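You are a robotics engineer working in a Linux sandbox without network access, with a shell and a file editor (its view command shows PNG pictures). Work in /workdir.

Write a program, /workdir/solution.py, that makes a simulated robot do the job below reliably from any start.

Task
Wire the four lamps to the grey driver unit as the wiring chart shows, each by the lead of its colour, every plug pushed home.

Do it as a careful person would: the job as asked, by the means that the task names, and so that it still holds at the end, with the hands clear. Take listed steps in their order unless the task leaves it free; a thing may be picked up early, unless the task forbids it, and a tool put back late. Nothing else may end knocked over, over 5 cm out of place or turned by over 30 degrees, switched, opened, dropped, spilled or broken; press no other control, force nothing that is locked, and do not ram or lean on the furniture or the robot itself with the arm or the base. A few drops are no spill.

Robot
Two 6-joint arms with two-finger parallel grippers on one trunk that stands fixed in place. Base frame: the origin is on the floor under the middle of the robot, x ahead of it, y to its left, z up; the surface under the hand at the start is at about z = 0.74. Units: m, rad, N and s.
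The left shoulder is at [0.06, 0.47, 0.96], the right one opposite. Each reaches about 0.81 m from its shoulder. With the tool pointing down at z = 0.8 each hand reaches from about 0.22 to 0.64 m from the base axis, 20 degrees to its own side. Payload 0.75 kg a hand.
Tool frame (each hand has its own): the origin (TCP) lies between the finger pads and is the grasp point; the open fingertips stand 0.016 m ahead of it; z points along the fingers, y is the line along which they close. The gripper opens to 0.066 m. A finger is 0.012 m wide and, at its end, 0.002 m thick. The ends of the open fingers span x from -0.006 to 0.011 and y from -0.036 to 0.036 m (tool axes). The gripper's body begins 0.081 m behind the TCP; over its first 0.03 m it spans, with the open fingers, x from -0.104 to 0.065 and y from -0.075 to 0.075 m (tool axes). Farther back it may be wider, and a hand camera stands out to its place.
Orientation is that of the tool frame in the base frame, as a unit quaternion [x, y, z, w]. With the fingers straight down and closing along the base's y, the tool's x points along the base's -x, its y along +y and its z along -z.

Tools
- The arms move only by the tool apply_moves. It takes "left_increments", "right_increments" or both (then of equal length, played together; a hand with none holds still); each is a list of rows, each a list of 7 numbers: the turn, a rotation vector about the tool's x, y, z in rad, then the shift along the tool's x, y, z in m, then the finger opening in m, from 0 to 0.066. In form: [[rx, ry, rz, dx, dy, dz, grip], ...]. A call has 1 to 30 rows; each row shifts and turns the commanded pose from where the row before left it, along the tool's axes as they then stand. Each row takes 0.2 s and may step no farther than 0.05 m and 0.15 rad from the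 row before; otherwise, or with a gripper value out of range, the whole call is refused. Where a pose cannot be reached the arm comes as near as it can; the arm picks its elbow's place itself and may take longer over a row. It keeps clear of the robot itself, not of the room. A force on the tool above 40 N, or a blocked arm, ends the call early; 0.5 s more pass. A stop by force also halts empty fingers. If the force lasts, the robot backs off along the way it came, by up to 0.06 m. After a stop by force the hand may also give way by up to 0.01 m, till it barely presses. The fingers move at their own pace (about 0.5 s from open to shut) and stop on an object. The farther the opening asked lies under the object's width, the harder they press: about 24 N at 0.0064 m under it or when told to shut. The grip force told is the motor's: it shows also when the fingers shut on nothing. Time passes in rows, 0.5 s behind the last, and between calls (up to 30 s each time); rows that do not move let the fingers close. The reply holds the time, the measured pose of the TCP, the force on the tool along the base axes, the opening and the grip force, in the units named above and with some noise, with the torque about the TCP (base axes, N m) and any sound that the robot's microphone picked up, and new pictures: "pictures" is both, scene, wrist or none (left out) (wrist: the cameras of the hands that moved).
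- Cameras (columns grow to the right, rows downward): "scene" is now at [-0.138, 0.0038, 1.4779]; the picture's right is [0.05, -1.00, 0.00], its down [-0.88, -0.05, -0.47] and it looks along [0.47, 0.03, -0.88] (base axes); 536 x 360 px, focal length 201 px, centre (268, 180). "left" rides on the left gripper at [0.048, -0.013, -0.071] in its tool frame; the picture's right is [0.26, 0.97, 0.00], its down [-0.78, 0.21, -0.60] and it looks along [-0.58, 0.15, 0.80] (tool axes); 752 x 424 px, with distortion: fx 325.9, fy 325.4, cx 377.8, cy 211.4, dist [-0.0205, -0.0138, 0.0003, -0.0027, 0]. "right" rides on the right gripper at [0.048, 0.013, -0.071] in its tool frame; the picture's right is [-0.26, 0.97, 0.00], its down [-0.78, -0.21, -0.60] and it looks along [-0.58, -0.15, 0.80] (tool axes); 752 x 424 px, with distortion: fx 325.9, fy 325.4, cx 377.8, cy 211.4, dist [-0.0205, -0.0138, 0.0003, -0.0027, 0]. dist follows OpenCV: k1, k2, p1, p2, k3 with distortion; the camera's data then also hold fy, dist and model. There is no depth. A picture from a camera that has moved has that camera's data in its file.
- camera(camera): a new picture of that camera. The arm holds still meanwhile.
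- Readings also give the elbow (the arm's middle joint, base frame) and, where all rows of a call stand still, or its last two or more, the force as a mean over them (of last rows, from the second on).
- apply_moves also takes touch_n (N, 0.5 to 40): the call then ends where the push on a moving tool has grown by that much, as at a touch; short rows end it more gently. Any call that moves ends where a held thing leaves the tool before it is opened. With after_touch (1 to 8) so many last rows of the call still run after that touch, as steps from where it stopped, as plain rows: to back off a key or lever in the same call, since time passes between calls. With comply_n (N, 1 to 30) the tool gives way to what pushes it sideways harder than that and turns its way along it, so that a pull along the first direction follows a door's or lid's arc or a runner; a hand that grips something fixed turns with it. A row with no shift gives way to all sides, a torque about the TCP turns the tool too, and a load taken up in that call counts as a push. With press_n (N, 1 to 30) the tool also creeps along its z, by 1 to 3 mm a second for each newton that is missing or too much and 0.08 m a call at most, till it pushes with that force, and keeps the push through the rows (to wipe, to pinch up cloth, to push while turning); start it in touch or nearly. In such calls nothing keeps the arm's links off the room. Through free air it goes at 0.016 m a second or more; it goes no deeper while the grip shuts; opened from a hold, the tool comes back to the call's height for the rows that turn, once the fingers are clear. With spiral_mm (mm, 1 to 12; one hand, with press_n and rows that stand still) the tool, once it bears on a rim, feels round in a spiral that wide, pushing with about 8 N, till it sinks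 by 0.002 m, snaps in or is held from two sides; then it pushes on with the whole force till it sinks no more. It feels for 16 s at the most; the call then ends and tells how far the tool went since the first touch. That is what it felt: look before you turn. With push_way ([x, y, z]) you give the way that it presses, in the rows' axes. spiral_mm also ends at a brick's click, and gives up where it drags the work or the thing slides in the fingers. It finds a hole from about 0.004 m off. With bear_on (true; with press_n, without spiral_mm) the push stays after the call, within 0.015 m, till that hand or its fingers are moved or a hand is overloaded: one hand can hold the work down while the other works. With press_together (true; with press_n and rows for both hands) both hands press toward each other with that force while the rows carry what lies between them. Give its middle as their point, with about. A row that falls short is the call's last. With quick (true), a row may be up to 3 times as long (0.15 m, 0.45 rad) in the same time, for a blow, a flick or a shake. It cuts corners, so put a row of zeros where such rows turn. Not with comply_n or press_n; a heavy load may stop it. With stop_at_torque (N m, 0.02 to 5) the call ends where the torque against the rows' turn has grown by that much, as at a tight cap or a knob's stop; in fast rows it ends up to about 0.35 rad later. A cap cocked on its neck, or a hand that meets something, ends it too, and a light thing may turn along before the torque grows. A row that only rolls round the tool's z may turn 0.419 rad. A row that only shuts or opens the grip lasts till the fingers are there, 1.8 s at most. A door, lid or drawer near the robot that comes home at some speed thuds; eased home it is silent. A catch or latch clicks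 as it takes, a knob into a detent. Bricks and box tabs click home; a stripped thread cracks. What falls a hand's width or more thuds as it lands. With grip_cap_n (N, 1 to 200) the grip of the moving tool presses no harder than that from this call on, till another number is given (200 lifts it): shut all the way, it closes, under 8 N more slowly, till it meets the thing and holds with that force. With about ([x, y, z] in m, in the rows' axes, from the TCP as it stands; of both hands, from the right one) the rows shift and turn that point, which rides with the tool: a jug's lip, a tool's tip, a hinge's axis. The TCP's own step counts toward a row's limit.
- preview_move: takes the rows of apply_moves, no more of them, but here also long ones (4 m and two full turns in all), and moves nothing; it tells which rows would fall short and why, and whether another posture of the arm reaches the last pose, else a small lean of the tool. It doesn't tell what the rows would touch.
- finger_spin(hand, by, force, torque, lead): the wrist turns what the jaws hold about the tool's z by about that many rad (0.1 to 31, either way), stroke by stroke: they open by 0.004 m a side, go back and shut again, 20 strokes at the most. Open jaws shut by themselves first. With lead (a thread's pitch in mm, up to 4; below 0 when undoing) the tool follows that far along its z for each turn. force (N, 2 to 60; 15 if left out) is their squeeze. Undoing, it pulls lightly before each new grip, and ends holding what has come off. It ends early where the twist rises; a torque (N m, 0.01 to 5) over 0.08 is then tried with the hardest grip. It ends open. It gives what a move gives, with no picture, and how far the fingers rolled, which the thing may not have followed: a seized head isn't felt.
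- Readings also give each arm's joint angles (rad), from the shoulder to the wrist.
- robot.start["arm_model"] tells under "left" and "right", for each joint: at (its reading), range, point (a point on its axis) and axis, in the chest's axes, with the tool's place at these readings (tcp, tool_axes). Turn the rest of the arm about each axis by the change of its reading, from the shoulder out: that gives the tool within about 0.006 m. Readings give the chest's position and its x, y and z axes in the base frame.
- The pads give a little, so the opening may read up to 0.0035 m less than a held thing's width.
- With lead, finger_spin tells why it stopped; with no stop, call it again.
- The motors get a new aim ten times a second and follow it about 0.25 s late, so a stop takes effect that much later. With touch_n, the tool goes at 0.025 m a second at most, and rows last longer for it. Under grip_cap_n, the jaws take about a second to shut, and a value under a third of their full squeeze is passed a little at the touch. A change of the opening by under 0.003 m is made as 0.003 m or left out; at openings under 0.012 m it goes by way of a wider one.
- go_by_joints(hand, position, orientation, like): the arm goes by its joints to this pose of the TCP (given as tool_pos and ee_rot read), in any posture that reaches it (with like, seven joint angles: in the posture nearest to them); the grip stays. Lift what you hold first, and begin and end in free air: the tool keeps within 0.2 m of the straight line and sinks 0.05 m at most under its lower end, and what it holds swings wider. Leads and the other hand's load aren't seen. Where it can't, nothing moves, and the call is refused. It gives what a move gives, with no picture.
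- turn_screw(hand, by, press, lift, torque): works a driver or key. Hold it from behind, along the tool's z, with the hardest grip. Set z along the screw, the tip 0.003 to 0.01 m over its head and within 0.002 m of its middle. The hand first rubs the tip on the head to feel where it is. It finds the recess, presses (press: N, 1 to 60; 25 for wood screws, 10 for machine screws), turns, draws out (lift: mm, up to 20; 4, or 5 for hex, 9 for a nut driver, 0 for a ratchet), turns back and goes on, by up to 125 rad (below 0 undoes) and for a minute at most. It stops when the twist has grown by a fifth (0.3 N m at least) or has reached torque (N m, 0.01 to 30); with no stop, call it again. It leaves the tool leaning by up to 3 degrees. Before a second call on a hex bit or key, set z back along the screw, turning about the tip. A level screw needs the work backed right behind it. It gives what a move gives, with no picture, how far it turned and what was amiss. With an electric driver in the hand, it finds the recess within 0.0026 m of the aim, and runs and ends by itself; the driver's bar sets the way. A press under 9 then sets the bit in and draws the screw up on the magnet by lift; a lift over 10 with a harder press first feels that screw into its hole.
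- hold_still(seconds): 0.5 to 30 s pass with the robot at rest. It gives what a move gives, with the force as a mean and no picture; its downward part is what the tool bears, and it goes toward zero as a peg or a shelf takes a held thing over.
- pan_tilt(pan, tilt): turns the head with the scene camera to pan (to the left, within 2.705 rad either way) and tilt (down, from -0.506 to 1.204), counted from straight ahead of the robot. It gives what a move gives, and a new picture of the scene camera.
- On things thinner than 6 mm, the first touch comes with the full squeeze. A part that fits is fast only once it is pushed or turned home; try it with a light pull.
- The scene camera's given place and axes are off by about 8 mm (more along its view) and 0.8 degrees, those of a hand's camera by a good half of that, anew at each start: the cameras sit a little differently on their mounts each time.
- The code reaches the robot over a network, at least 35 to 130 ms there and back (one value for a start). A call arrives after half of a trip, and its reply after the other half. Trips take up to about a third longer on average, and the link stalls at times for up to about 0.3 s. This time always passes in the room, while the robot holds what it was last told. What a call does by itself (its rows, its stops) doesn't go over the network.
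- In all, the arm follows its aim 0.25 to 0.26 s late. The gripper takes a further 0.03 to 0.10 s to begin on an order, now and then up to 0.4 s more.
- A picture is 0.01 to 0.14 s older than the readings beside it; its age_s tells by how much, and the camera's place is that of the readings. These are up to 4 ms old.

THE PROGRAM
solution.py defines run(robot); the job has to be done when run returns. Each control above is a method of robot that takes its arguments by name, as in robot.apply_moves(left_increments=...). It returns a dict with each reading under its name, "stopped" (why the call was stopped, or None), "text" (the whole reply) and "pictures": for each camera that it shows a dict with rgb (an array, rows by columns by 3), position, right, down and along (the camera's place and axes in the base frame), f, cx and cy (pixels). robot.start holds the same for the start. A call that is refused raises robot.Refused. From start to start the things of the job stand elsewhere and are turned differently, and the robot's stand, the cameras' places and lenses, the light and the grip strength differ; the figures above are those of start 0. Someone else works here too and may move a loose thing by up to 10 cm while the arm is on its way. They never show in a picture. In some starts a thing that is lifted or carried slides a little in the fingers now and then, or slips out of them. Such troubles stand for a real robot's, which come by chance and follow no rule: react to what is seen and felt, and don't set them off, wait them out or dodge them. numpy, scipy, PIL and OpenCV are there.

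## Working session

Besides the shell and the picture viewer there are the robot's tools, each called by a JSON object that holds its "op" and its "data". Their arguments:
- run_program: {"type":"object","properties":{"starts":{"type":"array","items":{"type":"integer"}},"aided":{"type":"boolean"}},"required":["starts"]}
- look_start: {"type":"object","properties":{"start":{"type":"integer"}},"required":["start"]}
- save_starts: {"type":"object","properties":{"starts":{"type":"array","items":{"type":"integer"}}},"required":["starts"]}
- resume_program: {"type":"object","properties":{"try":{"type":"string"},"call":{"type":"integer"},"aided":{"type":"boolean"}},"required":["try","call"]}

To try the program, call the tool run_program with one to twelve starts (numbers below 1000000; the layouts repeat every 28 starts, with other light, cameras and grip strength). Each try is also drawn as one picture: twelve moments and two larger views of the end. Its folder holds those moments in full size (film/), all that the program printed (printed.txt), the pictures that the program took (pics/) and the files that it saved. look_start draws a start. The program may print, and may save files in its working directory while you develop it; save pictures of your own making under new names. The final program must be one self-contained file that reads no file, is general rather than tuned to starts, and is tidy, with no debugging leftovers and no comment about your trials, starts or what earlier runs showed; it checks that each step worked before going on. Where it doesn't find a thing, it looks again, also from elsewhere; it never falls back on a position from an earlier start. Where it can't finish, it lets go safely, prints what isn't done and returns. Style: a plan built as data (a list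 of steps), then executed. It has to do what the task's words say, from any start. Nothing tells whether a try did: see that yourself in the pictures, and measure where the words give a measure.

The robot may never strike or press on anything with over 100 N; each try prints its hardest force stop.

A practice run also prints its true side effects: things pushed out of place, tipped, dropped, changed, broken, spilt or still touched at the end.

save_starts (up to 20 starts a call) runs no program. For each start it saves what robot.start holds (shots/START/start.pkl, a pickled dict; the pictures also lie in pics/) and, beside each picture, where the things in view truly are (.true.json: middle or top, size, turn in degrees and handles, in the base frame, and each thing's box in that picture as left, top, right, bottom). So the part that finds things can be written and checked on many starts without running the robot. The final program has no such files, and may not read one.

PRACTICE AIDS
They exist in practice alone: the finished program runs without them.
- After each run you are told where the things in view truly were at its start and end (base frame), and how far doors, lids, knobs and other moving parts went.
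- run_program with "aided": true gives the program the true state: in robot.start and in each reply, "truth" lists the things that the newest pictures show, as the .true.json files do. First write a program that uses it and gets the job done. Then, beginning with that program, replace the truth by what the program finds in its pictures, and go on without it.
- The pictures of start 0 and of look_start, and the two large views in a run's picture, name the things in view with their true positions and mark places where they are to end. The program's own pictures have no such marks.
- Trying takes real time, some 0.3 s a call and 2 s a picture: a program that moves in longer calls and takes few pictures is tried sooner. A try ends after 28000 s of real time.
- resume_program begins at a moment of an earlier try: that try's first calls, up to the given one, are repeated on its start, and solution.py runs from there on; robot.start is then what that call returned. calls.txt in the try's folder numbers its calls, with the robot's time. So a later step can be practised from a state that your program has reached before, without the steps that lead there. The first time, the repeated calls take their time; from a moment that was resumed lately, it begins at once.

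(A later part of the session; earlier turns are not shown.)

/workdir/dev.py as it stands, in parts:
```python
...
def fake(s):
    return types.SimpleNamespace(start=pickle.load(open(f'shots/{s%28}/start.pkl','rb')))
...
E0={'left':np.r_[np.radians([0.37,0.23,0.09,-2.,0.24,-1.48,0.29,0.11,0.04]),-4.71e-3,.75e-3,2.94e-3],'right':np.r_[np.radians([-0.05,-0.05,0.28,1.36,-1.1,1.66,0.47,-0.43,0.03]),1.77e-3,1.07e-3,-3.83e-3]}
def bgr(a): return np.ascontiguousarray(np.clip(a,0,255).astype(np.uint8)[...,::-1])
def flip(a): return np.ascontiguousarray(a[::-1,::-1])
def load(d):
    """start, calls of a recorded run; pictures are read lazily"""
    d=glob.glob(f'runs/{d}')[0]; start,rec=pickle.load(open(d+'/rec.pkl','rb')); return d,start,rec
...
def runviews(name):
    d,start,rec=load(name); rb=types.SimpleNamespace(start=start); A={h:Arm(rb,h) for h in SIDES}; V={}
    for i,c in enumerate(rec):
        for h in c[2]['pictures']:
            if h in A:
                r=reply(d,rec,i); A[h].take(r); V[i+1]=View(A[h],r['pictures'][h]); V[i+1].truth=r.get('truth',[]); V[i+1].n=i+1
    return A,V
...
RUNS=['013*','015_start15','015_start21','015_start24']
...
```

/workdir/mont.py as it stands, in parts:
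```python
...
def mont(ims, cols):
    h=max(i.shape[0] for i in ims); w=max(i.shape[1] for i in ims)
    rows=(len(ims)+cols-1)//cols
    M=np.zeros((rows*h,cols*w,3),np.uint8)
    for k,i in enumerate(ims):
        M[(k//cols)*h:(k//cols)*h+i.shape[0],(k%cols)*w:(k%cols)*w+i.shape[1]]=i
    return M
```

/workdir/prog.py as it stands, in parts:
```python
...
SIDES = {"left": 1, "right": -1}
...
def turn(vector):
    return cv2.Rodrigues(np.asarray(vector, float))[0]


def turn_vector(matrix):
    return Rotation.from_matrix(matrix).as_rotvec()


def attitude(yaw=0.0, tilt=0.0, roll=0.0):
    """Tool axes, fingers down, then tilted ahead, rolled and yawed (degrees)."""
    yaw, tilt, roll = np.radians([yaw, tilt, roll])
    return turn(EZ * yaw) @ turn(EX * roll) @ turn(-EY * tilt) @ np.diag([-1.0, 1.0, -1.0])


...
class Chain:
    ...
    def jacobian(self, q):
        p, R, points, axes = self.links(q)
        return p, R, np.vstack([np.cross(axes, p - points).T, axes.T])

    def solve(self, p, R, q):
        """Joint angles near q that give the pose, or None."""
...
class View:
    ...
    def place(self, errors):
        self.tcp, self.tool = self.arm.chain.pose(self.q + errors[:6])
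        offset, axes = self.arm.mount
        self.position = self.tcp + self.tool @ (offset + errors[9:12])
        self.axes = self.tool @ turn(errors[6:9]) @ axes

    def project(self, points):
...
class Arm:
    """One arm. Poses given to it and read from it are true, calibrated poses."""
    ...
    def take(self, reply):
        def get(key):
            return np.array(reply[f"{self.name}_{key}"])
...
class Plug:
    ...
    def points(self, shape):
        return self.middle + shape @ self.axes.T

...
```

View /workdir/start0/pics/000_scene.png

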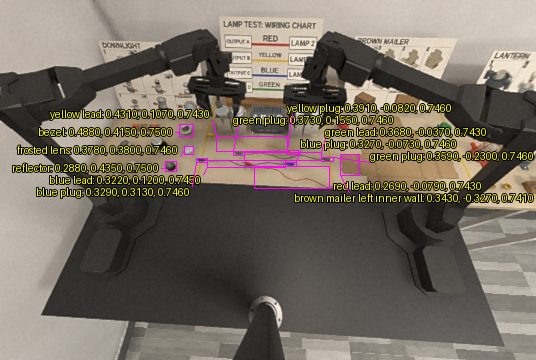

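```bash
cd /workdir && cat solution.py | tail -60; cat mont.py lay.py; ls runs/016_start0 runs/016_start0/pics; cat runs/016_start0/out.txt | head -50; cat shots/0/pics/000_scene.true.json | head -c 3000
```

```text
    def shift(self, step, pace=0.03):
        """Shift the commanded position; False if the robot stopped the move."""
        return self.play(self.rows_to(self.command[0] + step, self.command[1], pace))

        self.grip = opening
        self.play([[0.0] * 6 + [opening]] * 2)

    def look(self):
        still = {f"{self.name}_increments": [[0.0] * 6 + [self.grip]]}
        reply = self.robot.apply_moves(**still, pictures="wrist")
        self.take(reply)
        return View(self, reply["pictures"][self.name])


def run(robot):
    L,R=[Arm(robot,h) for h in SIDES]
    L.errors=np.r_[np.radians([0.37,0.23,0.09,-2.,0.24,-1.48,0.29,0.11,0.04]),-4.71e-3,.75e-3,2.94e-3]
    R.errors=np.r_[np.radians([-0.05,-0.05,0.28,1.36,-1.1,1.66,0.47,-0.43,0.03]),1.77e-3,1.07e-3,-3.83e-3]
    R.go((np.array([0.36,-0.25,1.0]),attitude(0,0)))
    R.go((np.array([0.38,-0.08,0.97]),attitude(90,50)))
    L.go((np.array([0.38,0.16,0.93]),attitude(0,0)))
    for g in (0.066,0.028):
        L.grip=g
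        for yaw in (0,45,90,-45,-90,-135,-180):
            L.go((np.array([0.38,0.16,0.93]),attitude(yaw,0))); R.look(); dbg(g,yaw)
    L.go((np.array([0.38,0.16,0.93]),attitude(-90,0)),(np.array([0.38,0.2,0.93]),attitude(0,0)))
    R.go((np.array([0.38,-0.2,0.97]),attitude(90,30)))
    for y in (-0.2,-0.05):
        R.go((np.array([0.29,y,0.86]),attitude(90,25))); R.look()
        R.go((np.array([0.29,y,0.90]),attitude(130,15))); R.look()
        L.go((np.array([0.33,0.4,1.0]),attitude(0,0)))


# ---- development recorder (not part of the final program)
import pickle as _pickle, traceback as _tb, time as _time
_OUT = open("out.txt", "w")
_REC = []
def dbg(*a):
    print(f"[{len(_REC)}]", *[np.round(x, 4) if isinstance(x, (float, np.ndarray)) else x for x in a], file=_OUT, flush=True)
class _Recorder:
    def __init__(s, robot):
        s._r = robot; s.start = robot.start; s.Refused = robot.Refused
    def __getattr__(s, name):
        def call(**kw):
            r = getattr(s._r, name)(**kw)
            slim = dict(r); slim["pictures"] = {c: {k: v for k, v in p.items() if k != "rgb"} for c, p in (r.get("pictures") or {}).items()}
            _REC.append((name, kw, slim))
            return r
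        return call
_run = run
def run(robot):
    np.set_printoptions(suppress=True, linewidth=200)
    t0 = _time.time(); c0 = _time.process_time()
    try:
        _run(_Recorder(robot))
    except Exception:
        dbg(_tb.format_exc()); print(_tb.format_exc()[-200:])
    dbg("calls", len(_REC), "real", round(_time.time() - t0), "cpu", round(_time.process_time() - c0))
    _pickle.dump((robot.start, _REC), open("rec.pkl", "wb"))
import cv2, numpy as np, sys
def mont(ims, cols):
    h=max(i.shape[0] for i in ims); w=max(i.shape[1] for i in ims)
    rows=(len(ims)+cols-1)//cols
    M=np.zeros((rows*h,cols*w,3),np.uint8)
    for k,i in enumerate(ims):
        M[(k//cols)*h:(k//cols)*h+i.shape[0],(k%cols)*w:(k%cols)*w+i.shape[1]]=i
    return M
import json,numpy as np,cv2
from mont import mont
col={'red':(0,0,220),'yellow':(0,200,230),'blue':(220,60,0),'green':(0,160,0)}
ims=[]
for s in range(28):
    T={}
    for c in ('scene','left','right'):
        for t in json.load(open(f'shots/{s}/pics/000_{c}.true.json'))['things']:
            T[(t['name'],tuple(t['centre']))]=t
    im=np.full((190,350,3),235,np.uint8)
    P=lambda p:(int(175-p[1]*340),int(215-p[0]*340))
    for (n,c),t in T.items():
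        w=n.split()
        if w[0] in col and w[1]=='lead':
            a=t['corners']; pts=sorted({tuple(x) for x in a},key=lambda x:x[1])
            cv2.line(im,P(pts[0]),P(t['centre']),col[w[0]],1);cv2.line(im,P(pts[-1]),P(t['centre']),col[w[0]],1)
        elif w[0] in col and w[1]=='plug': cv2.circle(im,P(c),4,col[w[0]],-1)
        elif 'chart' in n: 
            cv2.line(im,P((0.5025,c[1]-0.23)),P((0.5025,c[1]+0.23)),(0,0,0),2)
        else: cv2.circle(im,P(c),4,(90,90,90),1)
    cv2.line(im,P((0.15,-0.5)),P((0.15,0.5)),(0,0,0),1)
    cv2.putText(im,str(s),(3,15),0,0.5,(0,0,0),1); cv2.rectangle(im,(0,0),(349,189),(0,0,0),1)
    ims.append(im)
cv2.imwrite('v/a.png',mont(ims,5))
runs/016_start0:
calls.txt
film
film.png
out.txt
pics
printed.txt
rec.pkl
solution.py

runs/016_start0/pics:
000_left.json
000_left.png
000_right.json
000_right.png
000_scene.json
000_scene.png
006_right.json
006_right.png
009_right.json
009_right.png
011_right.json
011_right.png
014_right.json
014_right.png
016_right.json
016_right.png
019_right.json
019_right.png
021_right.json
021_right.png
024_right.json
024_right.png
026_right.json
026_right.png
029_right.json
029_right.png
031_right.json
031_right.png
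034_right.json
034_right.png
036_right.json
036_right.png
038_right.json
038_right.png
043_right.json
043_right.png
046_right.json
046_right.png
049_right.json
049_right.png
052_right.json
052_right.png
[5] 0.066 0
[7] 0.066 45
[9] 0.066 90
[11] 0.066 -45
[13] 0.066 -90
[15] 0.066 -135
[17] 0.066 -180
[19] 0.028 0
[21] 0.028 45
[23] 0.028 90
[25] 0.028 -45
[27] 0.028 -90
[29] 0.028 -135
[31] 0.028 -180
[43] calls 43 real 101 cpu 1
{"time_s": 0.0, "things": [{"name": "blue lead", "centre": [0.322, 0.12, 0.745], "corners": [[0.329, 0.289, 0.746], [0.327, -0.049, 0.746], [0.327, -0.049, 0.746], [0.329, 0.289, 0.746]], "top_z": 0.751, "box": [207, 160, 285, 167]}, {"name": "blue plug", "centre": [0.329, 0.313, 0.746], "size": [0.013, 0.013, 0.05], "yaw": -128.0, "tilt": 90, "foot_top_z": [0.74, 0.753], "box": [196, 158, 207, 162]}, {"name": "blue plug", "centre": [0.327, -0.073, 0.746], "size": [0.013, 0.013, 0.05], "yaw": -112.0, "tilt": 90, "foot_top_z": [0.74, 0.753], "box": [285, 162, 296, 166]}, {"name": "red lead", "centre": [0.269, -0.079, 0.743], "corners": [[0.221, -0.241, 0.746], [0.221, -0.241, 0.746], [0.312, 0.084, 0.746], [0.312, 0.084, 0.746]], "top_z": 0.746, "box": [254, 166, 329, 188]}, {"name": "red plug", "centre": [0.319, 0.107, 0.746], "size": [0.013, 0.013, 0.05], "yaw": -131.0, "tilt": 90, "foot_top_z": [0.74, 0.753]}, {"name": "red plug", "centre": [0.215, -0.264, 0.746], "size": [0.013, 0.013, 0.05], "yaw": -66.0, "tilt": 90, "foot_top_z": [0.74, 0.753]}, {"name": "green lead", "centre": [0.368, -0.037, 0.743], "corners": [[0.372, 0.132, 0.746], [0.36, -0.206, 0.746], [0.36, -0.206, 0.746], [0.372, 0.132, 0.746]], "top_z": 0.746, "box": [244, 152, 321, 160]}, {"name": "green plug", "centre": [0.373, 0.155, 0.746], "size": [0.013, 0.013, 0.05], "yaw":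 -124.0, "tilt": 90, "foot_top_z": [0.74, 0.753], "box": [233, 151, 244, 155]}, {"name": "green plug", "centre": [0.359, -0.23, 0.746], "size": [0.013, 0.013, 0.05], "yaw": -49.0, "tilt": 90, "foot_top_z": [0.74, 0.753], "box": [321, 157, 333, 161]}, {"name": "yellow lead", "centre": [0.431, 0.107, 0.743], "corners": [[0.396, -0.059, 0.746], [0.396, -0.059, 0.746], [0.462, 0.273, 0.746], [0.462, 0.273, 0.746]], "top_z": 0.746, "box": [216, 136, 287, 151]}, {"name": "yellow plug", "centre": [0.466, 0.296, 0.746], "size": [0.013, 0.013, 0.05], "yaw": -146.0, "tilt": 90, "foot_top_z": [0.74, 0.753]}, {"name": "yellow plug", "centre": [0.391, -0.082, 0.746], "size": [0.013, 0.013, 0.05], "yaw": -61.0, "tilt": 90, "foot_top_z": [0.74, 0.753], "box": [287, 150, 298, 154]}, {"name": "frosted lens", "centre": [0.378, 0.38, 0.746], "size": [0.04, 0.04, 0.012], "yaw": -90.0, "tilt": 0, "foot_top_z": [0.74, 0.752], "box": [184, 146, 193, 154]}, {"name": "brown mailer left inner wall", "centre": [0.343, -0.327, 0.741], "handles": [[0.343, -0.301, 0.741]], "moves": "turns", "axis": [1.0, 0.0, 0.0], "pivot": [0.343, -0.361, 0.741], "now": 0.0, "shut_open": [90.0, 0.0], "box": [340, 154, 359, 175]}, {"name": "reflector", "centre": [0.288, 0.435, 0.75], "size": [0.04, 0.04, 0.02], "yaw": -90.0, "tilt": 0, "foot_top_z": [0.74, 0.76], "box": [165, 161, 176, 171]}, {"name": "bezel", "centre": [0.488, 0.415, 0.75], "size": [0.06, 0.06, 0.021], "yaw": -90.0, "tilt": 0, "foot_top_z": [0.74, 0.761], "box": [179, 124, 193, 136]}]}
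```

```bash
cd /workdir && cat > t12.py <<'E'
from dev import *
A,V=runviews('016*')
for h in A: A[h].errors=E0[h]
ks=sorted(V)[-4:]
ims=[]
for k in ks:
    v=V[k]; v.place(v.arm.errors); print(k,v.position,v.axes[:,2]); ims.append(flip(bgr(v.rgb*1.2)))
cv2.imwrite('v/a.png',mont(ims,2))
E
python t12.py
```

```text
35 [ 0.28  -0.274  0.913] [ 0.163  0.871 -0.464]
37 [ 0.323 -0.263  0.96 ] [-0.368  0.698 -0.615]
40 [ 0.277 -0.129  0.908] [ 0.154  0.865 -0.477]
42 [ 0.323 -0.112  0.961] [-0.372  0.693 -0.618]
```

View /workdir/v/a.png

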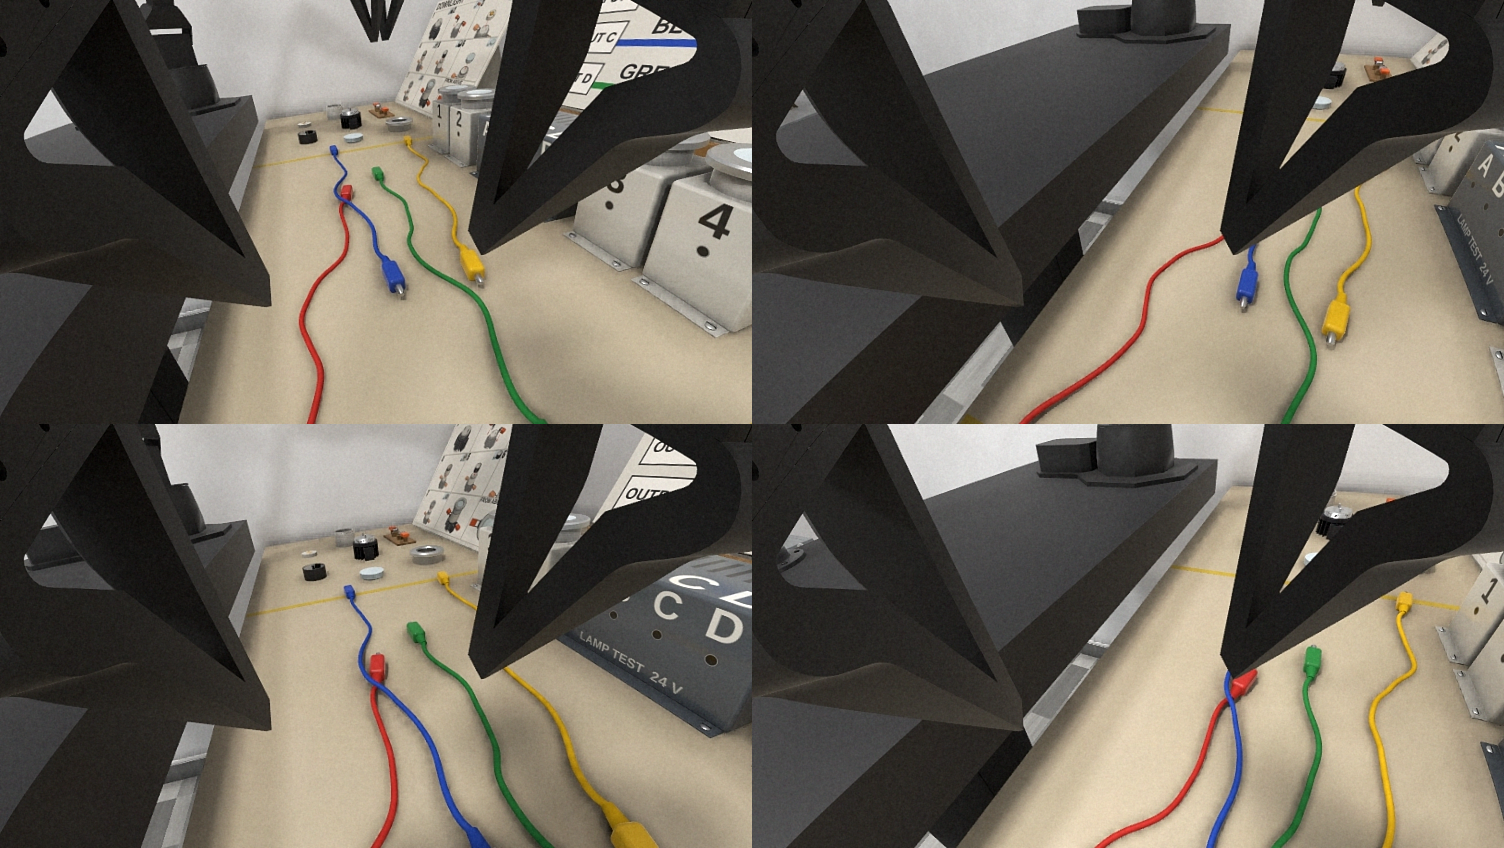

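```bash
cd /workdir && cat > t12.py <<'E'
from dev import *
A,V=runviews('016*')
for h in A: A[h].errors=E0[h]
ks=sorted(V)[-4:]; vs=[V[k] for k in ks]
for v in vs: v.place(v.arm.errors)
def tri(obs):
    f=lambda p:np.concatenate([vs[i].project(p)-(np.array([751,423])-u) for i,u in obs])
    r=least_squares(f,[0.15,0.5,0.85]); return r.x,r.fun
print(tri([(0,(253,95)),(1,(479,24)),(2,(255,97)),(3,(466,35))]))
print(tri([(1,(475,55)),(3,(463,68)),(0,(257,120))]))
# lines along y: top front edge, bottom front edge
def line(obs):
    def f(p):
        out=[]
        for i,u in obs:
            P=vs[i].project(np.c_[np.full(900,p[0]),np.linspace(vs[i].position[1]+0.03,0.8,900),np.full(900,p[1])]); out.append(np.linalg.norm(P-(np.array([751,423])-u),axis=1).min())
        return out
    r=least_squares(f,[0.15,0.83],diff_step=1e-3); return r.x,r.fun
print(line([(1,(479,24)),(1,(258,227)),(3,(466,35)),(3,(245,228)),(0,(253,95)),(0,(175,190))]))
print(line([(1,(475,55)),(1,(335,205)),(3,(463,68)),(3,(327,228)),(3,(280,285)),(0,(257,120)),(0,(228,205))]))
E
python t12.py; python - <<'E'
import pickle
s=pickle.load(open('/workdir/shots/0/start.pkl','rb'))
print(s['arm_model']['left'])
for k in range(0,28,3):
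    s=pickle.load(open(f'/workdir/shots/{k}/start.pkl','rb')); print(k,s['chest position'],s['left_tool_pos'],s['right_tool_pos'])
E
```

```text
(array([0.187, 0.573, 0.832]), array([-1.415,  0.305, -2.057, -0.978,  4.992,  1.057, -1.679, -1.657]))
(array([0.175, 0.609, 0.765]), array([-0.2  ,  1.659,  0.598, -0.349, -0.737, -1.181]))
(array([0.171, 0.824]), array([0.262, 3.915, 0.415, 4.315, 1.086, 0.36 ]))
(array([0.205, 0.807]), array([1.486, 7.67 , 0.91 , 1.053, 1.882, 1.407, 3.617]))
{'at': [0.88261, 0.16895, 0.0, 1.44862, 0.00105, 1.54741, 0.87842], 'range': [[-3.05433, 3.05433], [-1.81514, 1.22173], [0.0, 0.0], [0.03491, 3.10669], [-3.05433, 3.05433], [-1.8326, 2.19911], [-3.05433, 3.05433]], 'point': [[0.06, 0.47, -0.048], [0.06, 0.47, 0.0], [0.06, 0.47, 0.0], [0.1293, 0.3857, 0.2857], [0.2562, 0.2314, 0.2764], [0.3197, 0.1542, 0.2717], [0.318, 0.1561, 0.167]], 'axis': [[0.0, 0.0, -1.0], [0.7724, 0.6351, 0.0], [0.0, 0.0, 0.0], [0.7724, 0.6351, 0.0], [-0.6344, 0.7716, 0.0468], [0.7724, 0.6352, -0.0011], [0.0157, -0.0174, 0.9997]], 'slides': [False, False, False, False, False, False, False], 'tcp': [0.3166, 0.1577, 0.072], 'tool_axes': [[-0.9999, 0.0031, 0.015], [0.0034, 0.9998, 0.0173], [-0.0149, 0.0174, -0.9997]]}
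0 [-0.0001, 0.0001, 0.9601] [0.3167, 0.1576, 1.0321] [0.273, -0.095, 1.0517]
3 [0.0, -0.0, 0.96] [0.3449, 0.2356, 1.018] [0.2774, -0.0803, 1.071]
6 [-0.0001, -0.0002, 0.9602] [0.3691, 0.1965, 1.028] [0.3435, -0.0777, 1.0169]
9 [-0.0001, -0.0001, 0.9599] [0.4318, 0.4106, 1.0138] [0.3489, -0.0408, 0.9795]
12 [0.0003, 0.0001, 0.9599] [0.3209, 0.1493, 1.03] [0.2669, -0.1128, 1.0645]
15 [0.0001, 0.0001, 0.9601] [0.3377, 0.1027, 1.017] [0.3363, -0.2488, 1.0922]
18 [-0.0, 0.0001, 0.96] [0.3386, 0.1015, 0.9806] [0.3437, -0.2379, 1.0652]
21 [0.0001, -0.0001, 0.96] [0.263, 0.1223, 1.0714] [0.3599, -0.2117, 1.0431]
24 [0.0, -0.0002, 0.9599] [0.3369, 0.1047, 0.9801] [0.2627, -0.1201, 1.0716]
27 [-0.0, -0.0001, 0.96] [0.3718, 0.1907, 0.9813] [0.3304, -0.1234, 0.9809]
```

```bash
cd /workdir && cat exp2.py; for r in 009 010 011; do echo == $r; sed -n '/^def run/,$p' runs/${r}_start0/solution.py | head -70; done
```

```text
def run(robot):
    L,R=[Arm(robot,h) for h in SIDES]
    L.errors=np.r_[np.radians([0.37,0.23,0.09,-2.,0.24,-1.48,0.29,0.11,0.04]),-4.71e-3,.75e-3,2.94e-3]
    R.errors=np.r_[np.radians([-0.05,-0.05,0.28,1.36,-1.1,1.66,0.47,-0.43,0.03]),1.77e-3,1.07e-3,-3.83e-3]
    R.go((np.array([0.36,-0.25,1.0]),attitude(0,0)))
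    R.go((np.array([0.38,-0.08,0.97]),attitude(90,50)))
    L.go((np.array([0.38,0.16,0.93]),attitude(0,0)))
    for g in (0.066,0.028):
        L.grip=g
        for yaw in (0,45,90,-45,-90,-135,-180):
            L.go((np.array([0.38,0.16,0.93]),attitude(yaw,0))); R.look(); dbg(g,yaw)
    L.go((np.array([0.38,0.16,0.93]),attitude(-90,0)),(np.array([0.38,0.2,0.93]),attitude(0,0)))
    R.go((np.array([0.38,-0.2,0.97]),attitude(90,30)))
    for y in (-0.2,-0.05):
        R.go((np.array([0.29,y,0.86]),attitude(90,25))); R.look()
        R.go((np.array([0.29,y,0.90]),attitude(130,15))); R.look()
        L.go((np.array([0.33,0.4,1.0]),attitude(0,0)))
== 009
def run(robot):
    L=Arm(robot,'left'); R=Arm(robot,'right')
    R.go([0.33,-0.30,1.0],ori(0,0))
    L.go([0.40,0.05,0.83],ori(0,25)); L.go([0.42,0.05,0.80],ori(0,25),still=1)
    g=L.grip
    for k in range(10): L.play([[0,0,0,0,0,0,g]],tag='zero')
    for k in range(6):
        r=robot.hold_still(seconds=1.0); L.take(r); LOG.append(('hold','left',L.cp,L.cR,r))
    for k in range(16): L.by(np.array([0.001,0,0]),tag='x1')
    for k in range(8): L.by(np.array([0.003,0,0]),step=0.0005,tag='x3slow')
    for k in range(12): L.play(L.rows(L.cp,L.cR@rv([0,0.002,0])),tag='pitch')
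    for k in range(12): L.play(L.rows(L.cp,L.cR@rv([0,0,0.002])),tag='roll')
    save()
== 010
def run(robot):
    L=Arm(robot,'left'); R=Arm(robot,'right'); L.grip=0.0
    global say
    O=ori(0,30); t0=np.array([0.4745,0.238,0.7893])
    L.go(t0+[-0.03,0,0],O,still=1)
    for off in ((0,0),(1,0),(2,0),(0,1),(1,1),(1,-1),(0,-1),(-1,0),(0,2),(1,2),(2,1),(2,-1),(1,-2)):
        t=t0+np.array([0,*off])/1e3
        L.by(t+[-0.016,0,0]-L.p+[0.002,0,-0.001],tag='x')
        for d in (0.009,0.006,0.004,0.002):
            r=L.by(t+[-d,0,0]-L.p,still=0,tag='x')
        lag0=L.cp-L.rp; say('=== off',off)
        for k in range(8):
            lag=L.cp-L.rp-lag0
            d=t-L.p; d[0]=0.002
            if lag[0]>0.0008: d[2]+=0.001
            r=L.by(d,tag='push')
            if (L.cp-L.rp-lag0)[0]>0.004 : break
        r=L.by(np.zeros(3),pics='wrist',tag='x'); truth(r,'blue plug',L.p)
        if L.p[0]>t0[0]+0.002: break
        L.by(t+[-0.022,0,0]-L.p-(L.cp-L.rp),tag='x')
    save()
== 011
def run(robot):
    L=Arm(robot,'left'); R=Arm(robot,'right'); L.grip=0.0
    t=L.p.copy()
    for k in range(16):
        d=t-L.p; d[0]=0.002; d[2]+=0.0007
        r=L.by(d,tag='push',pics='wrist' if k%3==2 else None); truth(r,'blue plug',L.p)
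        if L.F[0]<-32 or r['stopped']: break
    r=L.by(np.zeros(3),pics='wrist',tag='x'); truth(r,'blue plug',L.p)
    R.by(np.zeros(3),pics='wrist',tag='x')
    for k in range(14):
        d=t-L.p; d[0]=-0.003; d[2]-=0.001
        r=L.by(d,tag='pull')
        if L.p[0]<0.47: break
    r=L.by(np.zeros(3),pics='wrist',tag='x'); truth(r,'blue plug',L.p)
    save()
```

```bash
cd /workdir && cat > t13.py <<'E'
from dev import *
for name in RUNS[1:]:
    d,start,rec=load(name); rb=types.SimpleNamespace(start=start); A={h:Arm(rb,h) for h in SIDES}
    D={h:[] for h in A}
    for i,(n,kw,r) in enumerate(rec):
        for h,a in A.items():
            rows=kw.get(h+'_increments')
            if not rows: continue
            p,R=a.command; q0=a.q; prev=None
            for row in rows:
                prev=p,R
                p=p+R@np.array(row[3:6]); R=R@turn(row[:3])
            a.command=p,R; a.take(r)
            qc=a.chain.solve(p,R,a.q); qp=a.chain.solve(*prev,a.q)
            if qc is None or qp is None or len(rows)<2: continue
            D[h].append(np.r_[np.degrees(qc-a.q),np.degrees(qc-qp)])
    for h in A:
        X=np.array(D[h]); print(name,h,len(X))
        for j in range(6):
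            up=X[X[:,6+j]>0.3,j]; dn=X[X[:,6+j]<-0.3,j]
            print('  j',j,'up %.2f±%.2f  down %.2f±%.2f'%(up.mean(),up.std(),dn.mean(),dn.std()),len(up),len(dn))
E
python t13.py
```

```text
015_start15 left 20
  j 0 up 0.21±0.08  down -0.21±0.17 7 11
  j 1 up 0.50±0.14  down -0.72±0.25 11 8
  j 2 up 0.60±0.16  down -0.63±0.32 9 9
  j 3 up 0.27±0.45  down -0.40±0.23 10 7
  j 4 up 0.17±0.26  down -0.43±0.18 10 8
  j 5 up 0.42±0.27  down -0.43±0.46 9 11
015_start15 right 28
  j 0 up 2.56±5.35  down -0.04±0.63 9 13
  j 1 up -2.88±6.66  down -5.04±8.63 15 11
  j 2 up 7.74±19.11  down 13.65±24.19 13 13
  j 3 up 1.78±8.51  down -2.90±9.59 15 11
  j 4 up -4.42±9.56  down -11.66±16.21 15 12
  j 5 up -8.46±13.09  down -7.81±14.61 13 15
015_start21 left 26
  j 0 up 0.30±0.18  down -0.25±0.20 9 13
  j 1 up 0.38±0.16  down -1.01±0.29 15 10
  j 2 up 0.70±0.31  down -0.29±0.38 11 10
  j 3 up -0.16±0.52  down -0.69±0.14 11 10
  j 4 up 0.24±0.25  down -0.37±0.20 12 12
  j 5 up 0.61±0.12  down -0.04±0.42 13 13
015_start21 right 25
  j 0 up 0.16±0.12  down -0.15±0.14 7 13
  j 1 up 0.34±0.18  down -0.79±0.41 13 10
  j 2 up 0.45±0.31  down -0.45±0.38 12 11
  j 3 up 0.56±0.45  down -0.04±0.18 10 8
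  j 4 up 0.15±0.34  down -0.22±0.38 13 11
  j 5 up 0.19±0.29  down -0.59±0.48 11 13
015_start24 left 21
  j 0 up 0.17±0.09  down -0.09±0.17 7 11
  j 1 up 0.49±0.15  down -0.82±0.25 11 9
  j 2 up 0.53±0.26  down -0.52±0.21 10 8
  j 3 up -0.02±0.43  down -0.68±0.39 10 6
  j 4 up 0.28±0.15  down -0.23±0.19 11 9
  j 5 up 0.59±0.45  down -0.22±0.33 8 12
015_start24 right 22
  j 0 up 0.20±0.07  down -0.17±0.17 7 13
  j 1 up 0.36±0.15  down -0.93±0.34 11 10
  j 2 up 0.62±0.36  down -0.32±0.25 11 9
  j 3 up -0.04±0.31  down -0.86±0.37 11 7
  j 4 up 0.05±0.32  down -0.30±0.29 12 9
  j 5 up 0.77±0.27  down -0.12±0.30 9 13
```

```bash
cd /workdir && cat > t13.py <<'E'
from dev import *
rb=fake(0); a=Arm(rb,'left')
X=[];Y=[]
for e in pickle.load(open('runs/011_start0/log.pkl','rb')):
    tag,h,cp,cR,r=e[:5]
    if h!='left': continue
    a.take(r); qc=a.chain.solve(np.array(cp),cR,a.q); p,R,J=a.chain.jacobian(a.q)
    tau=-J.T@np.r_[r['left_force'],r['left_torque']]
    X.append(qc-a.q);Y.append(tau)
    print(tag,(p*1e3).round(1),np.degrees(turn_vector(R@attitude(0,30).T)).round(1),np.round(r['left_force'],1),np.degrees(qc-a.q).round(2),tau.round(2),'snap' in r['text'],r['left_opening'])
X=np.array(X);Y=np.array(Y)
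for j in range(6): print(j,np.polyfit(X[:,j],Y[:,j],1))
print(J[0])
E
python t13.py
```

```text
push [478.  238.2 791.2] [-1.6  0.9  3.3] [-18.1   7.9   9.4] [-0.17  0.04 -0.21  0.05 -0.1  -0.21] [-0.82  1.4  -4.95 -0.77 -2.   -0.12] False 0.012
push [479.8 238.2 791. ] [-1.4  1.1  3.2] [-19.9   9.1   8.7] [-0.17 -0.11 -0.07 -0.43 -0.23  0.36] [-0.72  0.73 -5.98 -0.89 -2.35 -0.13] False 0.012
push [480.1 238.1 790.9] [-1.3  1.4  3.2] [-21.3   9.8   9.6] [-0.31 -0.13 -0.2  -0.58 -0.35  0.36] [-0.76  0.84 -6.4  -0.95 -2.59 -0.11] False 0.012
push [480.3 237.9 790.8] [-1.2  1.6  3.2] [-23.    9.7  10. ] [-0.47 -0.17 -0.32 -0.78 -0.48  0.39] [-1.17  0.8  -6.82 -1.08 -2.71 -0.14] False 0.012
push [480.6 237.8 790.3] [-1.1  1.7  3.2] [-25.3  11.1  11.2] [-0.65 -0.27 -0.52 -0.45 -0.46 -0.02] [-1.15  0.93 -7.54 -1.16 -3.04 -0.13] False 0.012
push [480.7 237.7 790.3] [-1.1  2.1  3.2] [-24.2  10.7   7.8] [-0.76 -0.36 -0.64 -0.92 -0.46  0.26] [-1.04 -0.51 -8.04 -1.22 -3.08 -0.14] False 0.012
push [481.2 237.9 790.5] [-0.8  2.5  3.1] [-27.3  11.4   8.6] [-0.88 -0.49 -0.61 -1.37 -0.74  0.7 ] [-1.46 -0.61 -8.96 -1.39 -3.44 -0.14] False 0.012
push [481.3 237.9 790.6] [-0.7  2.6  3. ] [-26.5  10.2   8.2] [-1.05 -0.51 -0.89 -1.04 -0.71  0.31] [-1.8  -0.59 -8.55 -1.4  -3.19 -0.13] False 0.012
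push [481.7 237.8 790.7] [-0.6  2.9  3. ] [-29.2  11.9   6.8] [-1.14 -0.58 -0.93 -1.52 -0.9   0.66] [ -1.7   -1.81 -10.21  -1.6   -3.8   -0.13] False 0.012
push [485.2 237.9 790.8] [-0.7  2.9  2.9] [-23.3   8.4   3. ] [-0.96 -0.84 -0.71 -1.59 -0.68  0.95] [-1.64 -2.83 -8.89 -1.44 -3.32 -0.12] True 0.012
push [485.3 237.8 790.8] [-0.7  3.   2.9] [-26.   10.5   3.6] [-1.09 -0.81 -1.04 -1.36 -0.55  0.54] [-1.54 -2.82 -9.77 -1.54 -3.5  -0.12] False 0.012
push [485.5 237.8 790.9] [-0.4  3.3  3. ] [-29.3  11.    4.3] [-1.26 -0.85 -1.15 -1.42 -0.81  0.46] [ -2.11  -3.04 -10.81  -1.73  -3.9   -0.08] False 0.012
push [485.6 237.7 790.9] [-0.3  3.6  3. ] [-31.8  11.6   5.9] [-1.38 -0.86 -1.27 -1.76 -1.    0.65] [ -2.38  -2.66 -11.29  -1.88  -4.22  -0.14] False 0.012
push [485.7 237.6 791. ] [-0.2  3.8  3. ] [-34.2  14.1   6.4] [-1.56 -0.83 -1.52 -1.57 -1.06  0.29] [ -1.95  -2.99 -12.5   -1.9   -4.85  -0.07] False 0.012
x [485.7 237.5 791. ] [-0.2  3.9  3. ] [-34.4  12.    6. ] [-1.54 -0.85 -1.43 -1.88 -1.15  0.6 ] [ -2.84  -2.97 -12.15  -2.04  -4.51  -0.13] False 0.012
pull [485.7 237.5 791.1] [-0.3  3.9  3.4] [-25.4   7.6   7.2] [-1.37 -1.12 -0.69 -2.49 -1.52  1.09] [-2.5  -1.   -8.18 -1.68 -3.21 -0.2 ] False 0.012
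pull [485.7 237.5 791. ] [-0.3  3.6  3.6] [-18.8   1.5   7.4] [-1.29 -1.39 -0.07 -2.37 -1.8   0.95] [-3.38  0.27 -4.93 -1.43 -1.96 -0.22] False 0.012
pull [485.7 237.6 790.8] [-0.3  3.3  3.2] [-12.9  -0.9   5.8] [-1.09 -1.57  0.28 -2.19 -1.53  1.33] [-3.02  0.66 -2.81 -1.05 -1.07 -0.21] False 0.012
pull [485.5 237.8 790.7] [-0.5  2.9  3.2] [-9.9 -1.6  3.7] [-0.89 -1.72  0.53 -1.89 -1.17  1.21] [-2.67  0.14 -2.24 -0.92 -0.69 -0.19] False 0.012
pull [485.3 237.9 790.7] [-0.7  2.6  3. ] [-5.1 -3.9 -0.4] [-0.66 -1.86  0.76 -1.56 -0.77  1.19] [-2.59 -0.86 -1.22 -0.75  0.05 -0.16] False 0.012
pull [485.2 238.1 790.7] [-0.9  2.2  3. ] [-0.7 -4.8 -2.2] [-0.42 -2.01  1.   -1.18 -0.39  1.03] [-2.03 -1.   -0.05 -0.44  0.51 -0.09] False 0.012
pull [485.1 238.2 790.6] [-1.   2.   2.9] [ 2.5 -7.3 -3.9] [-0.18 -2.21  1.38 -1.12 -0.24  1.22] [-2.35 -1.11  1.11 -0.34  1.14 -0.09] False 0.012
pull [484.9 238.3 790.7] [-1.2  1.6  2.9] [ 6.5 -7.3 -7.7] [ 0.08 -2.35  1.57 -0.66  0.15  0.98] [-1.51 -2.28  1.46 -0.13  1.37 -0.04] False 0.012
pull [484.5 238.5 790.6] [-1.4  1.4  2.6] [ 13.5  -9.4 -12. ] [ 0.39 -2.46  1.77 -0.56  0.57  1.36] [-0.89 -3.19  3.01  0.21  2.06  0.06] False 0.012
pull [484.3 238.8 790.8] [-1.5  1.1  2.7] [ 15.8  -9.8 -12.2] [ 0.67 -2.59  2.05 -0.33  0.75  1.29] [-0.55 -2.94  3.79  0.4   2.22  0.09] False 0.012
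pull [483.4 239.  791.6] [-1.7  0.9  2.6] [ 18.1 -10.5 -15.3] [ 0.92 -2.52  2.14 -0.12  0.92  1.34] [-0.36 -4.05  3.83  0.48  2.35  0.15] False 0.012
pull [481.3 239.1 791.7] [-1.8  0.8  2.8] [ 17.4 -10.3 -13.5] [ 1.1  -2.32  2.1  -0.16  0.97  1.32] [-0.41 -3.25  4.11  0.51  2.32  0.14] False 0.012
pull [475.1 239.9 793. ] [-1.6  0.8  3. ] [ 6.6 -4.4 -4.6] [ 0.93 -1.55  1.35  0.04  0.63  0.94] [-0.38 -0.84  1.92  0.19  1.1   0.03] False 0.012
pull [473.8 241.5 791.9] [-1.6  0.8  3.6] [ 7.4 -4.2 -4.4] [ 1.32 -1.33  1.42 -0.34  0.26  1.22] [-0.05 -0.73  2.12  0.29  0.93  0.04] False 0.012
x [473.5 241.4 791.8] [-1.5  0.8  3.5] [ 6.1 -3.6 -4.3] [ 1.29 -1.31  1.36 -0.27  0.31  1.23] [-0.07 -0.91  1.59  0.2   0.77  0.02] False 0.012
0 [48.72  -1.173]
1 [56.068 -0.068]
2 [266.592  -5.153]
3 [45.65  -0.003]
4 [135.511  -0.433]
5 [ 5.186 -0.155]
[-0.229 -0.136 -0.326 -0.068 -0.039  0.   ]
```

```bash
cd /workdir && cat > t13.py <<'E'
from dev import *
for name in RUNS[2:]:
    d,start,rec=load(name); rb=types.SimpleNamespace(start=start); A={h:Arm(rb,h) for h in SIDES}
    D={h:[] for h in A}
    for i,(n,kw,r) in enumerate(rec):
        for h,a in A.items():
            rows=kw.get(h+'_increments')
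            if not rows: continue
            p,R=a.command
            for row in rows:
                p=p+R@np.array(row[3:6]); R=R@turn(row[:3])
            a.command=p,R; a.take(r)
            qc=a.chain.solve(p,R,a.q)
            if qc is None or len(rows)>1: continue
            J=a.chain.jacobian(a.q)[2]
            D[h].append(np.r_[qc-a.q,-J.T@np.r_[r[h+'_force'],r[h+'_torque']]])
    for h in A:
        X=np.array(D[h]); print(name,h,len(X))
        for j in range(6):
            c=np.polyfit(X[:,j],X[:,6+j],1); print('  j',j,c,np.corrcoef(X[:,j],X[:,6+j])[0,1].round(2),X[:,6+j].std().round(2))
E
python t13.py
```

```text
015_start21 left 24
  j 0 [99.403 -0.092] 0.7 0.85
  j 1 [36.853  0.158] 0.46 0.92
  j 2 [191.09   -1.149] 0.67 2.36
  j 3 [5.708 0.076] 0.17 0.21
  j 4 [-71.241  -0.187] -0.19 1.61
  j 5 [ 9.372 -0.043] 0.72 0.1
015_start21 right 21
  j 0 [109.074   0.029] 0.61 0.69
  j 1 [43.17  -0.035] 0.53 0.82
  j 2 [207.009  -0.727] 0.71 2.18
  j 3 [-0.182 -0.007] -0.0 0.21
  j 4 [-40.272  -0.268] -0.12 1.48
  j 5 [9.137 0.033] 0.8 0.1
015_start24 left 19
  j 0 [170.064  -0.041] 0.65 0.77
  j 1 [27.883 -0.112] 0.37 0.83
  j 2 [251.877  -0.587] 0.79 2.42
  j 3 [15.734  0.1  ] 0.47 0.23
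  j 4 [-61.065  -0.096] -0.13 1.63
  j 5 [ 4.622 -0.016] 0.49 0.07
015_start24 right 19
  j 0 [109.064   0.05 ] 0.58 0.75
  j 1 [31.578 -0.034] 0.5 0.77
  j 2 [202.505  -1.225] 0.76 2.12
  j 3 [5.625 0.023] 0.18 0.25
  j 4 [-95.792  -0.38 ] -0.26 1.44
  j 5 [ 5.685 -0.046] 0.53 0.09
```

```bash
cd /workdir && cat > t13.py <<'E'
from dev import *
d,start,rec=load('015_start15'); rb=types.SimpleNamespace(start=start); A={h:Arm(rb,h) for h in SIDES}
k=0
for i,(n,kw,r) in enumerate(rec):
    for h,a in A.items():
        rows=kw.get(h+'_increments')
        if not rows: continue
        p,R=a.command
        for row in rows:
            p=p+R@np.array(row[3:6]); R=R@turn(row[:3])
        a.command=p,R; a.take(r)
        if np.linalg.norm(a.lag)>0.012:
            print(i,h,len(rows),a.lag,r['stopped'],repr(r['text'][:700]) if k<2 else '',np.linalg.norm(p-0.2*R[:,2]-a.chain.points[1])); k+=1; a.command=a.read
E
python t13.py; cat runs/015_start15/calls.txt | head -5
```

```text
79 right 4 [-0.     0.005  0.018] None "clock: 133.6\nleft_tool_pos: [0.3065, 0.404, 0.9984]\nleft_ee_rot: [0.004, 1.0, 0.009, 0.014]\nleft_force: [0.8, -0.4, 1.0]\nleft_torque: [-0.01, 0.01, 0.04]\nleft_opening: 0.066\nleft_grip_force: 0.1\nleft_joint angles: [0.279, -0.335, 0.0, 2.122, -0.024, 1.332, 0.276]\nleft_elbow: [0.0189, 0.4819, 1.2632]\nright_tool_pos: [0.3824, 0.041, 0.8891]\nright_ee_rot: [-0.651, 0.708, 0.207, 0.179]\nright_force: [1.0, 0.1, -4.2]\nright_torque: [0.11, -0.05, 0.02]\nright_opening: 0.066\nright_grip_force: 0.1\nright_joint angles: [0.895, 0.684, 0.0, 1.211, 0.466, 0.86, -0.833]\nright_elbow: [0.207, -0.286, 1.1551]\nright joints allow a turn about the tool's z of: [3.84, -2.094]\nchest position: [0.0001, 0.0001, 0.9601" 0.5304034450024441
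80 right 25 [-0.025 -0.094 -0.084] None 'clock: 137.6\nleft_tool_pos: [0.3067, 0.4042, 0.9987]\nleft_ee_rot: [0.004, 1.0, 0.009, 0.014]\nleft_force: [1.1, -0.8, 0.1]\nleft_torque: [-0.01, -0.03, 0.06]\nleft_opening: 0.066\nleft_grip_force: 0.1\nleft_joint angles: [0.279, -0.335, 0.0, 2.122, -0.024, 1.332, 0.276]\nleft_elbow: [0.0189, 0.4819, 1.2632]\nright_tool_pos: [0.3211, -0.2234, 0.8933]\nright_ee_rot: [0.925, 0.279, -0.253, 0.05]\nright_force: [8.2, 6.1, -1.9]\nright_torque: [-0.08, 0.09, -0.09]\nright_opening: 0.066\nright_grip_force: 0.2\nright_joint angles: [0.7, 0.464, 0.0, 1.573, 0.103, 1.614, -3.053]\nright_elbow: [0.204, -0.349, 1.2021]\nright hand out of reach, approached as far as the arm can: row 17 (row 17: joint 6 at its end (1 is ' 0.36022681747383756
85 right 24 [ 0.027  0.012 -0.091] None  0.6008045969511612
89 right 4 [-0.001  0.003  0.106] None  0.6415710598884894
1 2.0 s apply_moves
2 3.6 s apply_moves
3 4.3 s apply_moves
4 6.4 s apply_moves
5 7.2 s apply_moves
```

```bash
cd /workdir && cat > t13.py <<'E'
from dev import *
d,start,rec=load('015_start15')
for i in (79,80,81,85,89):
    t=rec[i][2]['text']; print(i,rec[i][2]['stopped'],repr(t[t.index('right_elbow'):])); print([k for k in rec[i][2] if not k.startswith(('left','right'))])
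print(rec[79][1])
E
python t13.py
```

```text
79 None "right_elbow: [0.207, -0.286, 1.1551]\nright joints allow a turn about the tool's z of: [3.84, -2.094]\nchest position: [0.0001, 0.0001, 0.9601]\nchest axes: [[1.0, 0.0, 0.0], [0.0, 1.0, 0.0], [0.0, 0.0, 1.0]]\nhead pan, tilt: [0.091, 0.82]"
['stopped', 'text', 'clock', 'chest position', 'chest axes', 'head pan, tilt', 'truth', 'pictures']
80 None "right_elbow: [0.204, -0.349, 1.2021]\nright hand out of reach, approached as far as the arm can: row 17 (row 17: joint 6 at its end (1 is at the shoulder); short by 0.013 m and 0.105 rad)\nright joints allow a turn about the tool's z of: [6.109, 0.0]\nchest position: [0.0001, 0.0001, 0.9601]\nchest axes: [[1.0, 0.0, 0.0], [0.0, 1.0, 0.0], [0.0, 0.0, 1.0]]\nhead pan, tilt: [0.091, 0.82]"
['stopped', 'text', 'clock', 'chest position', 'chest axes', 'head pan, tilt', 'truth', 'pictures']
81 None "right_elbow: [0.203, -0.349, 1.202]\nright joints allow a turn about the tool's z of: [6.109, 0.0]\nchest position: [0.0001, 0.0001, 0.9601]\nchest axes: [[1.0, 0.0, 0.0], [0.0, 1.0, 0.0], [0.0, 0.0, 1.0]]\nhead pan, tilt: [0.091, 0.82]"
['stopped', 'text', 'clock', 'chest position', 'chest axes', 'head pan, tilt', 'truth', 'pictures']
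85 None "right_elbow: [0.2909, -0.301, 1.0681]\nright hand out of reach, approached as far as the arm can: row 19 (row 19: the arm is stretched; short by 0.007 m and 0.052 rad)\nright joints allow a turn about the tool's z of: [3.665, -2.443]\nchest position: [0.0001, 0.0001, 0.9601]\nchest axes: [[1.0, 0.0, 0.0], [0.0, 1.0, 0.0], [0.0, 0.0, 1.0]]\nhead pan, tilt: [0.091, 0.82]"
['stopped', 'text', 'clock', 'chest position', 'chest axes', 'head pan, tilt', 'truth', 'pictures']
89 None "right_elbow: [0.294, -0.2952, 1.0501]\nright hand out of reach, approached as far as the arm can: row 1 (row 1: the arm is stretched; short by 0.018 m and 0.0 rad)\nright joints allow a turn about the tool's z of: [3.665, -2.443]\nchest position: [0.0001, 0.0001, 0.9601]\nchest axes: [[1.0, 0.0, 0.0], [0.0, 1.0, 0.0], [0.0, 0.0, 1.0]]\nhead pan, tilt: [0.091, 0.82]"
['stopped', 'text', 'clock', 'chest position', 'chest axes', 'head pan, tilt', 'truth', 'pictures']
{'right_increments': [[-0.004200809015939222, -0.0018016870287507745, -0.0027906977356576637, -0.015550683383594817, 0.001964860138532804, -0.023520040980832185, 0.066], [-0.004200809015939222, -0.0018016870287507745, -0.0027906977356576637, -0.015598586873910171, 0.0020201228524572984, -0.02348361019943249, 0.066], [-0.004200809015939222, -0.0018016870287507745, -0.0027906977356576637, -0.015646578261511238, 0.0020750980523460906, -0.023446861486782964, 0.066], [-0.004200809015939222, -0.0018016870287507745, -0.0027906977356576637, -0.015694656169966733, 0.0021297841614665853, -0.023409795896865995, 0.066]]}
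```

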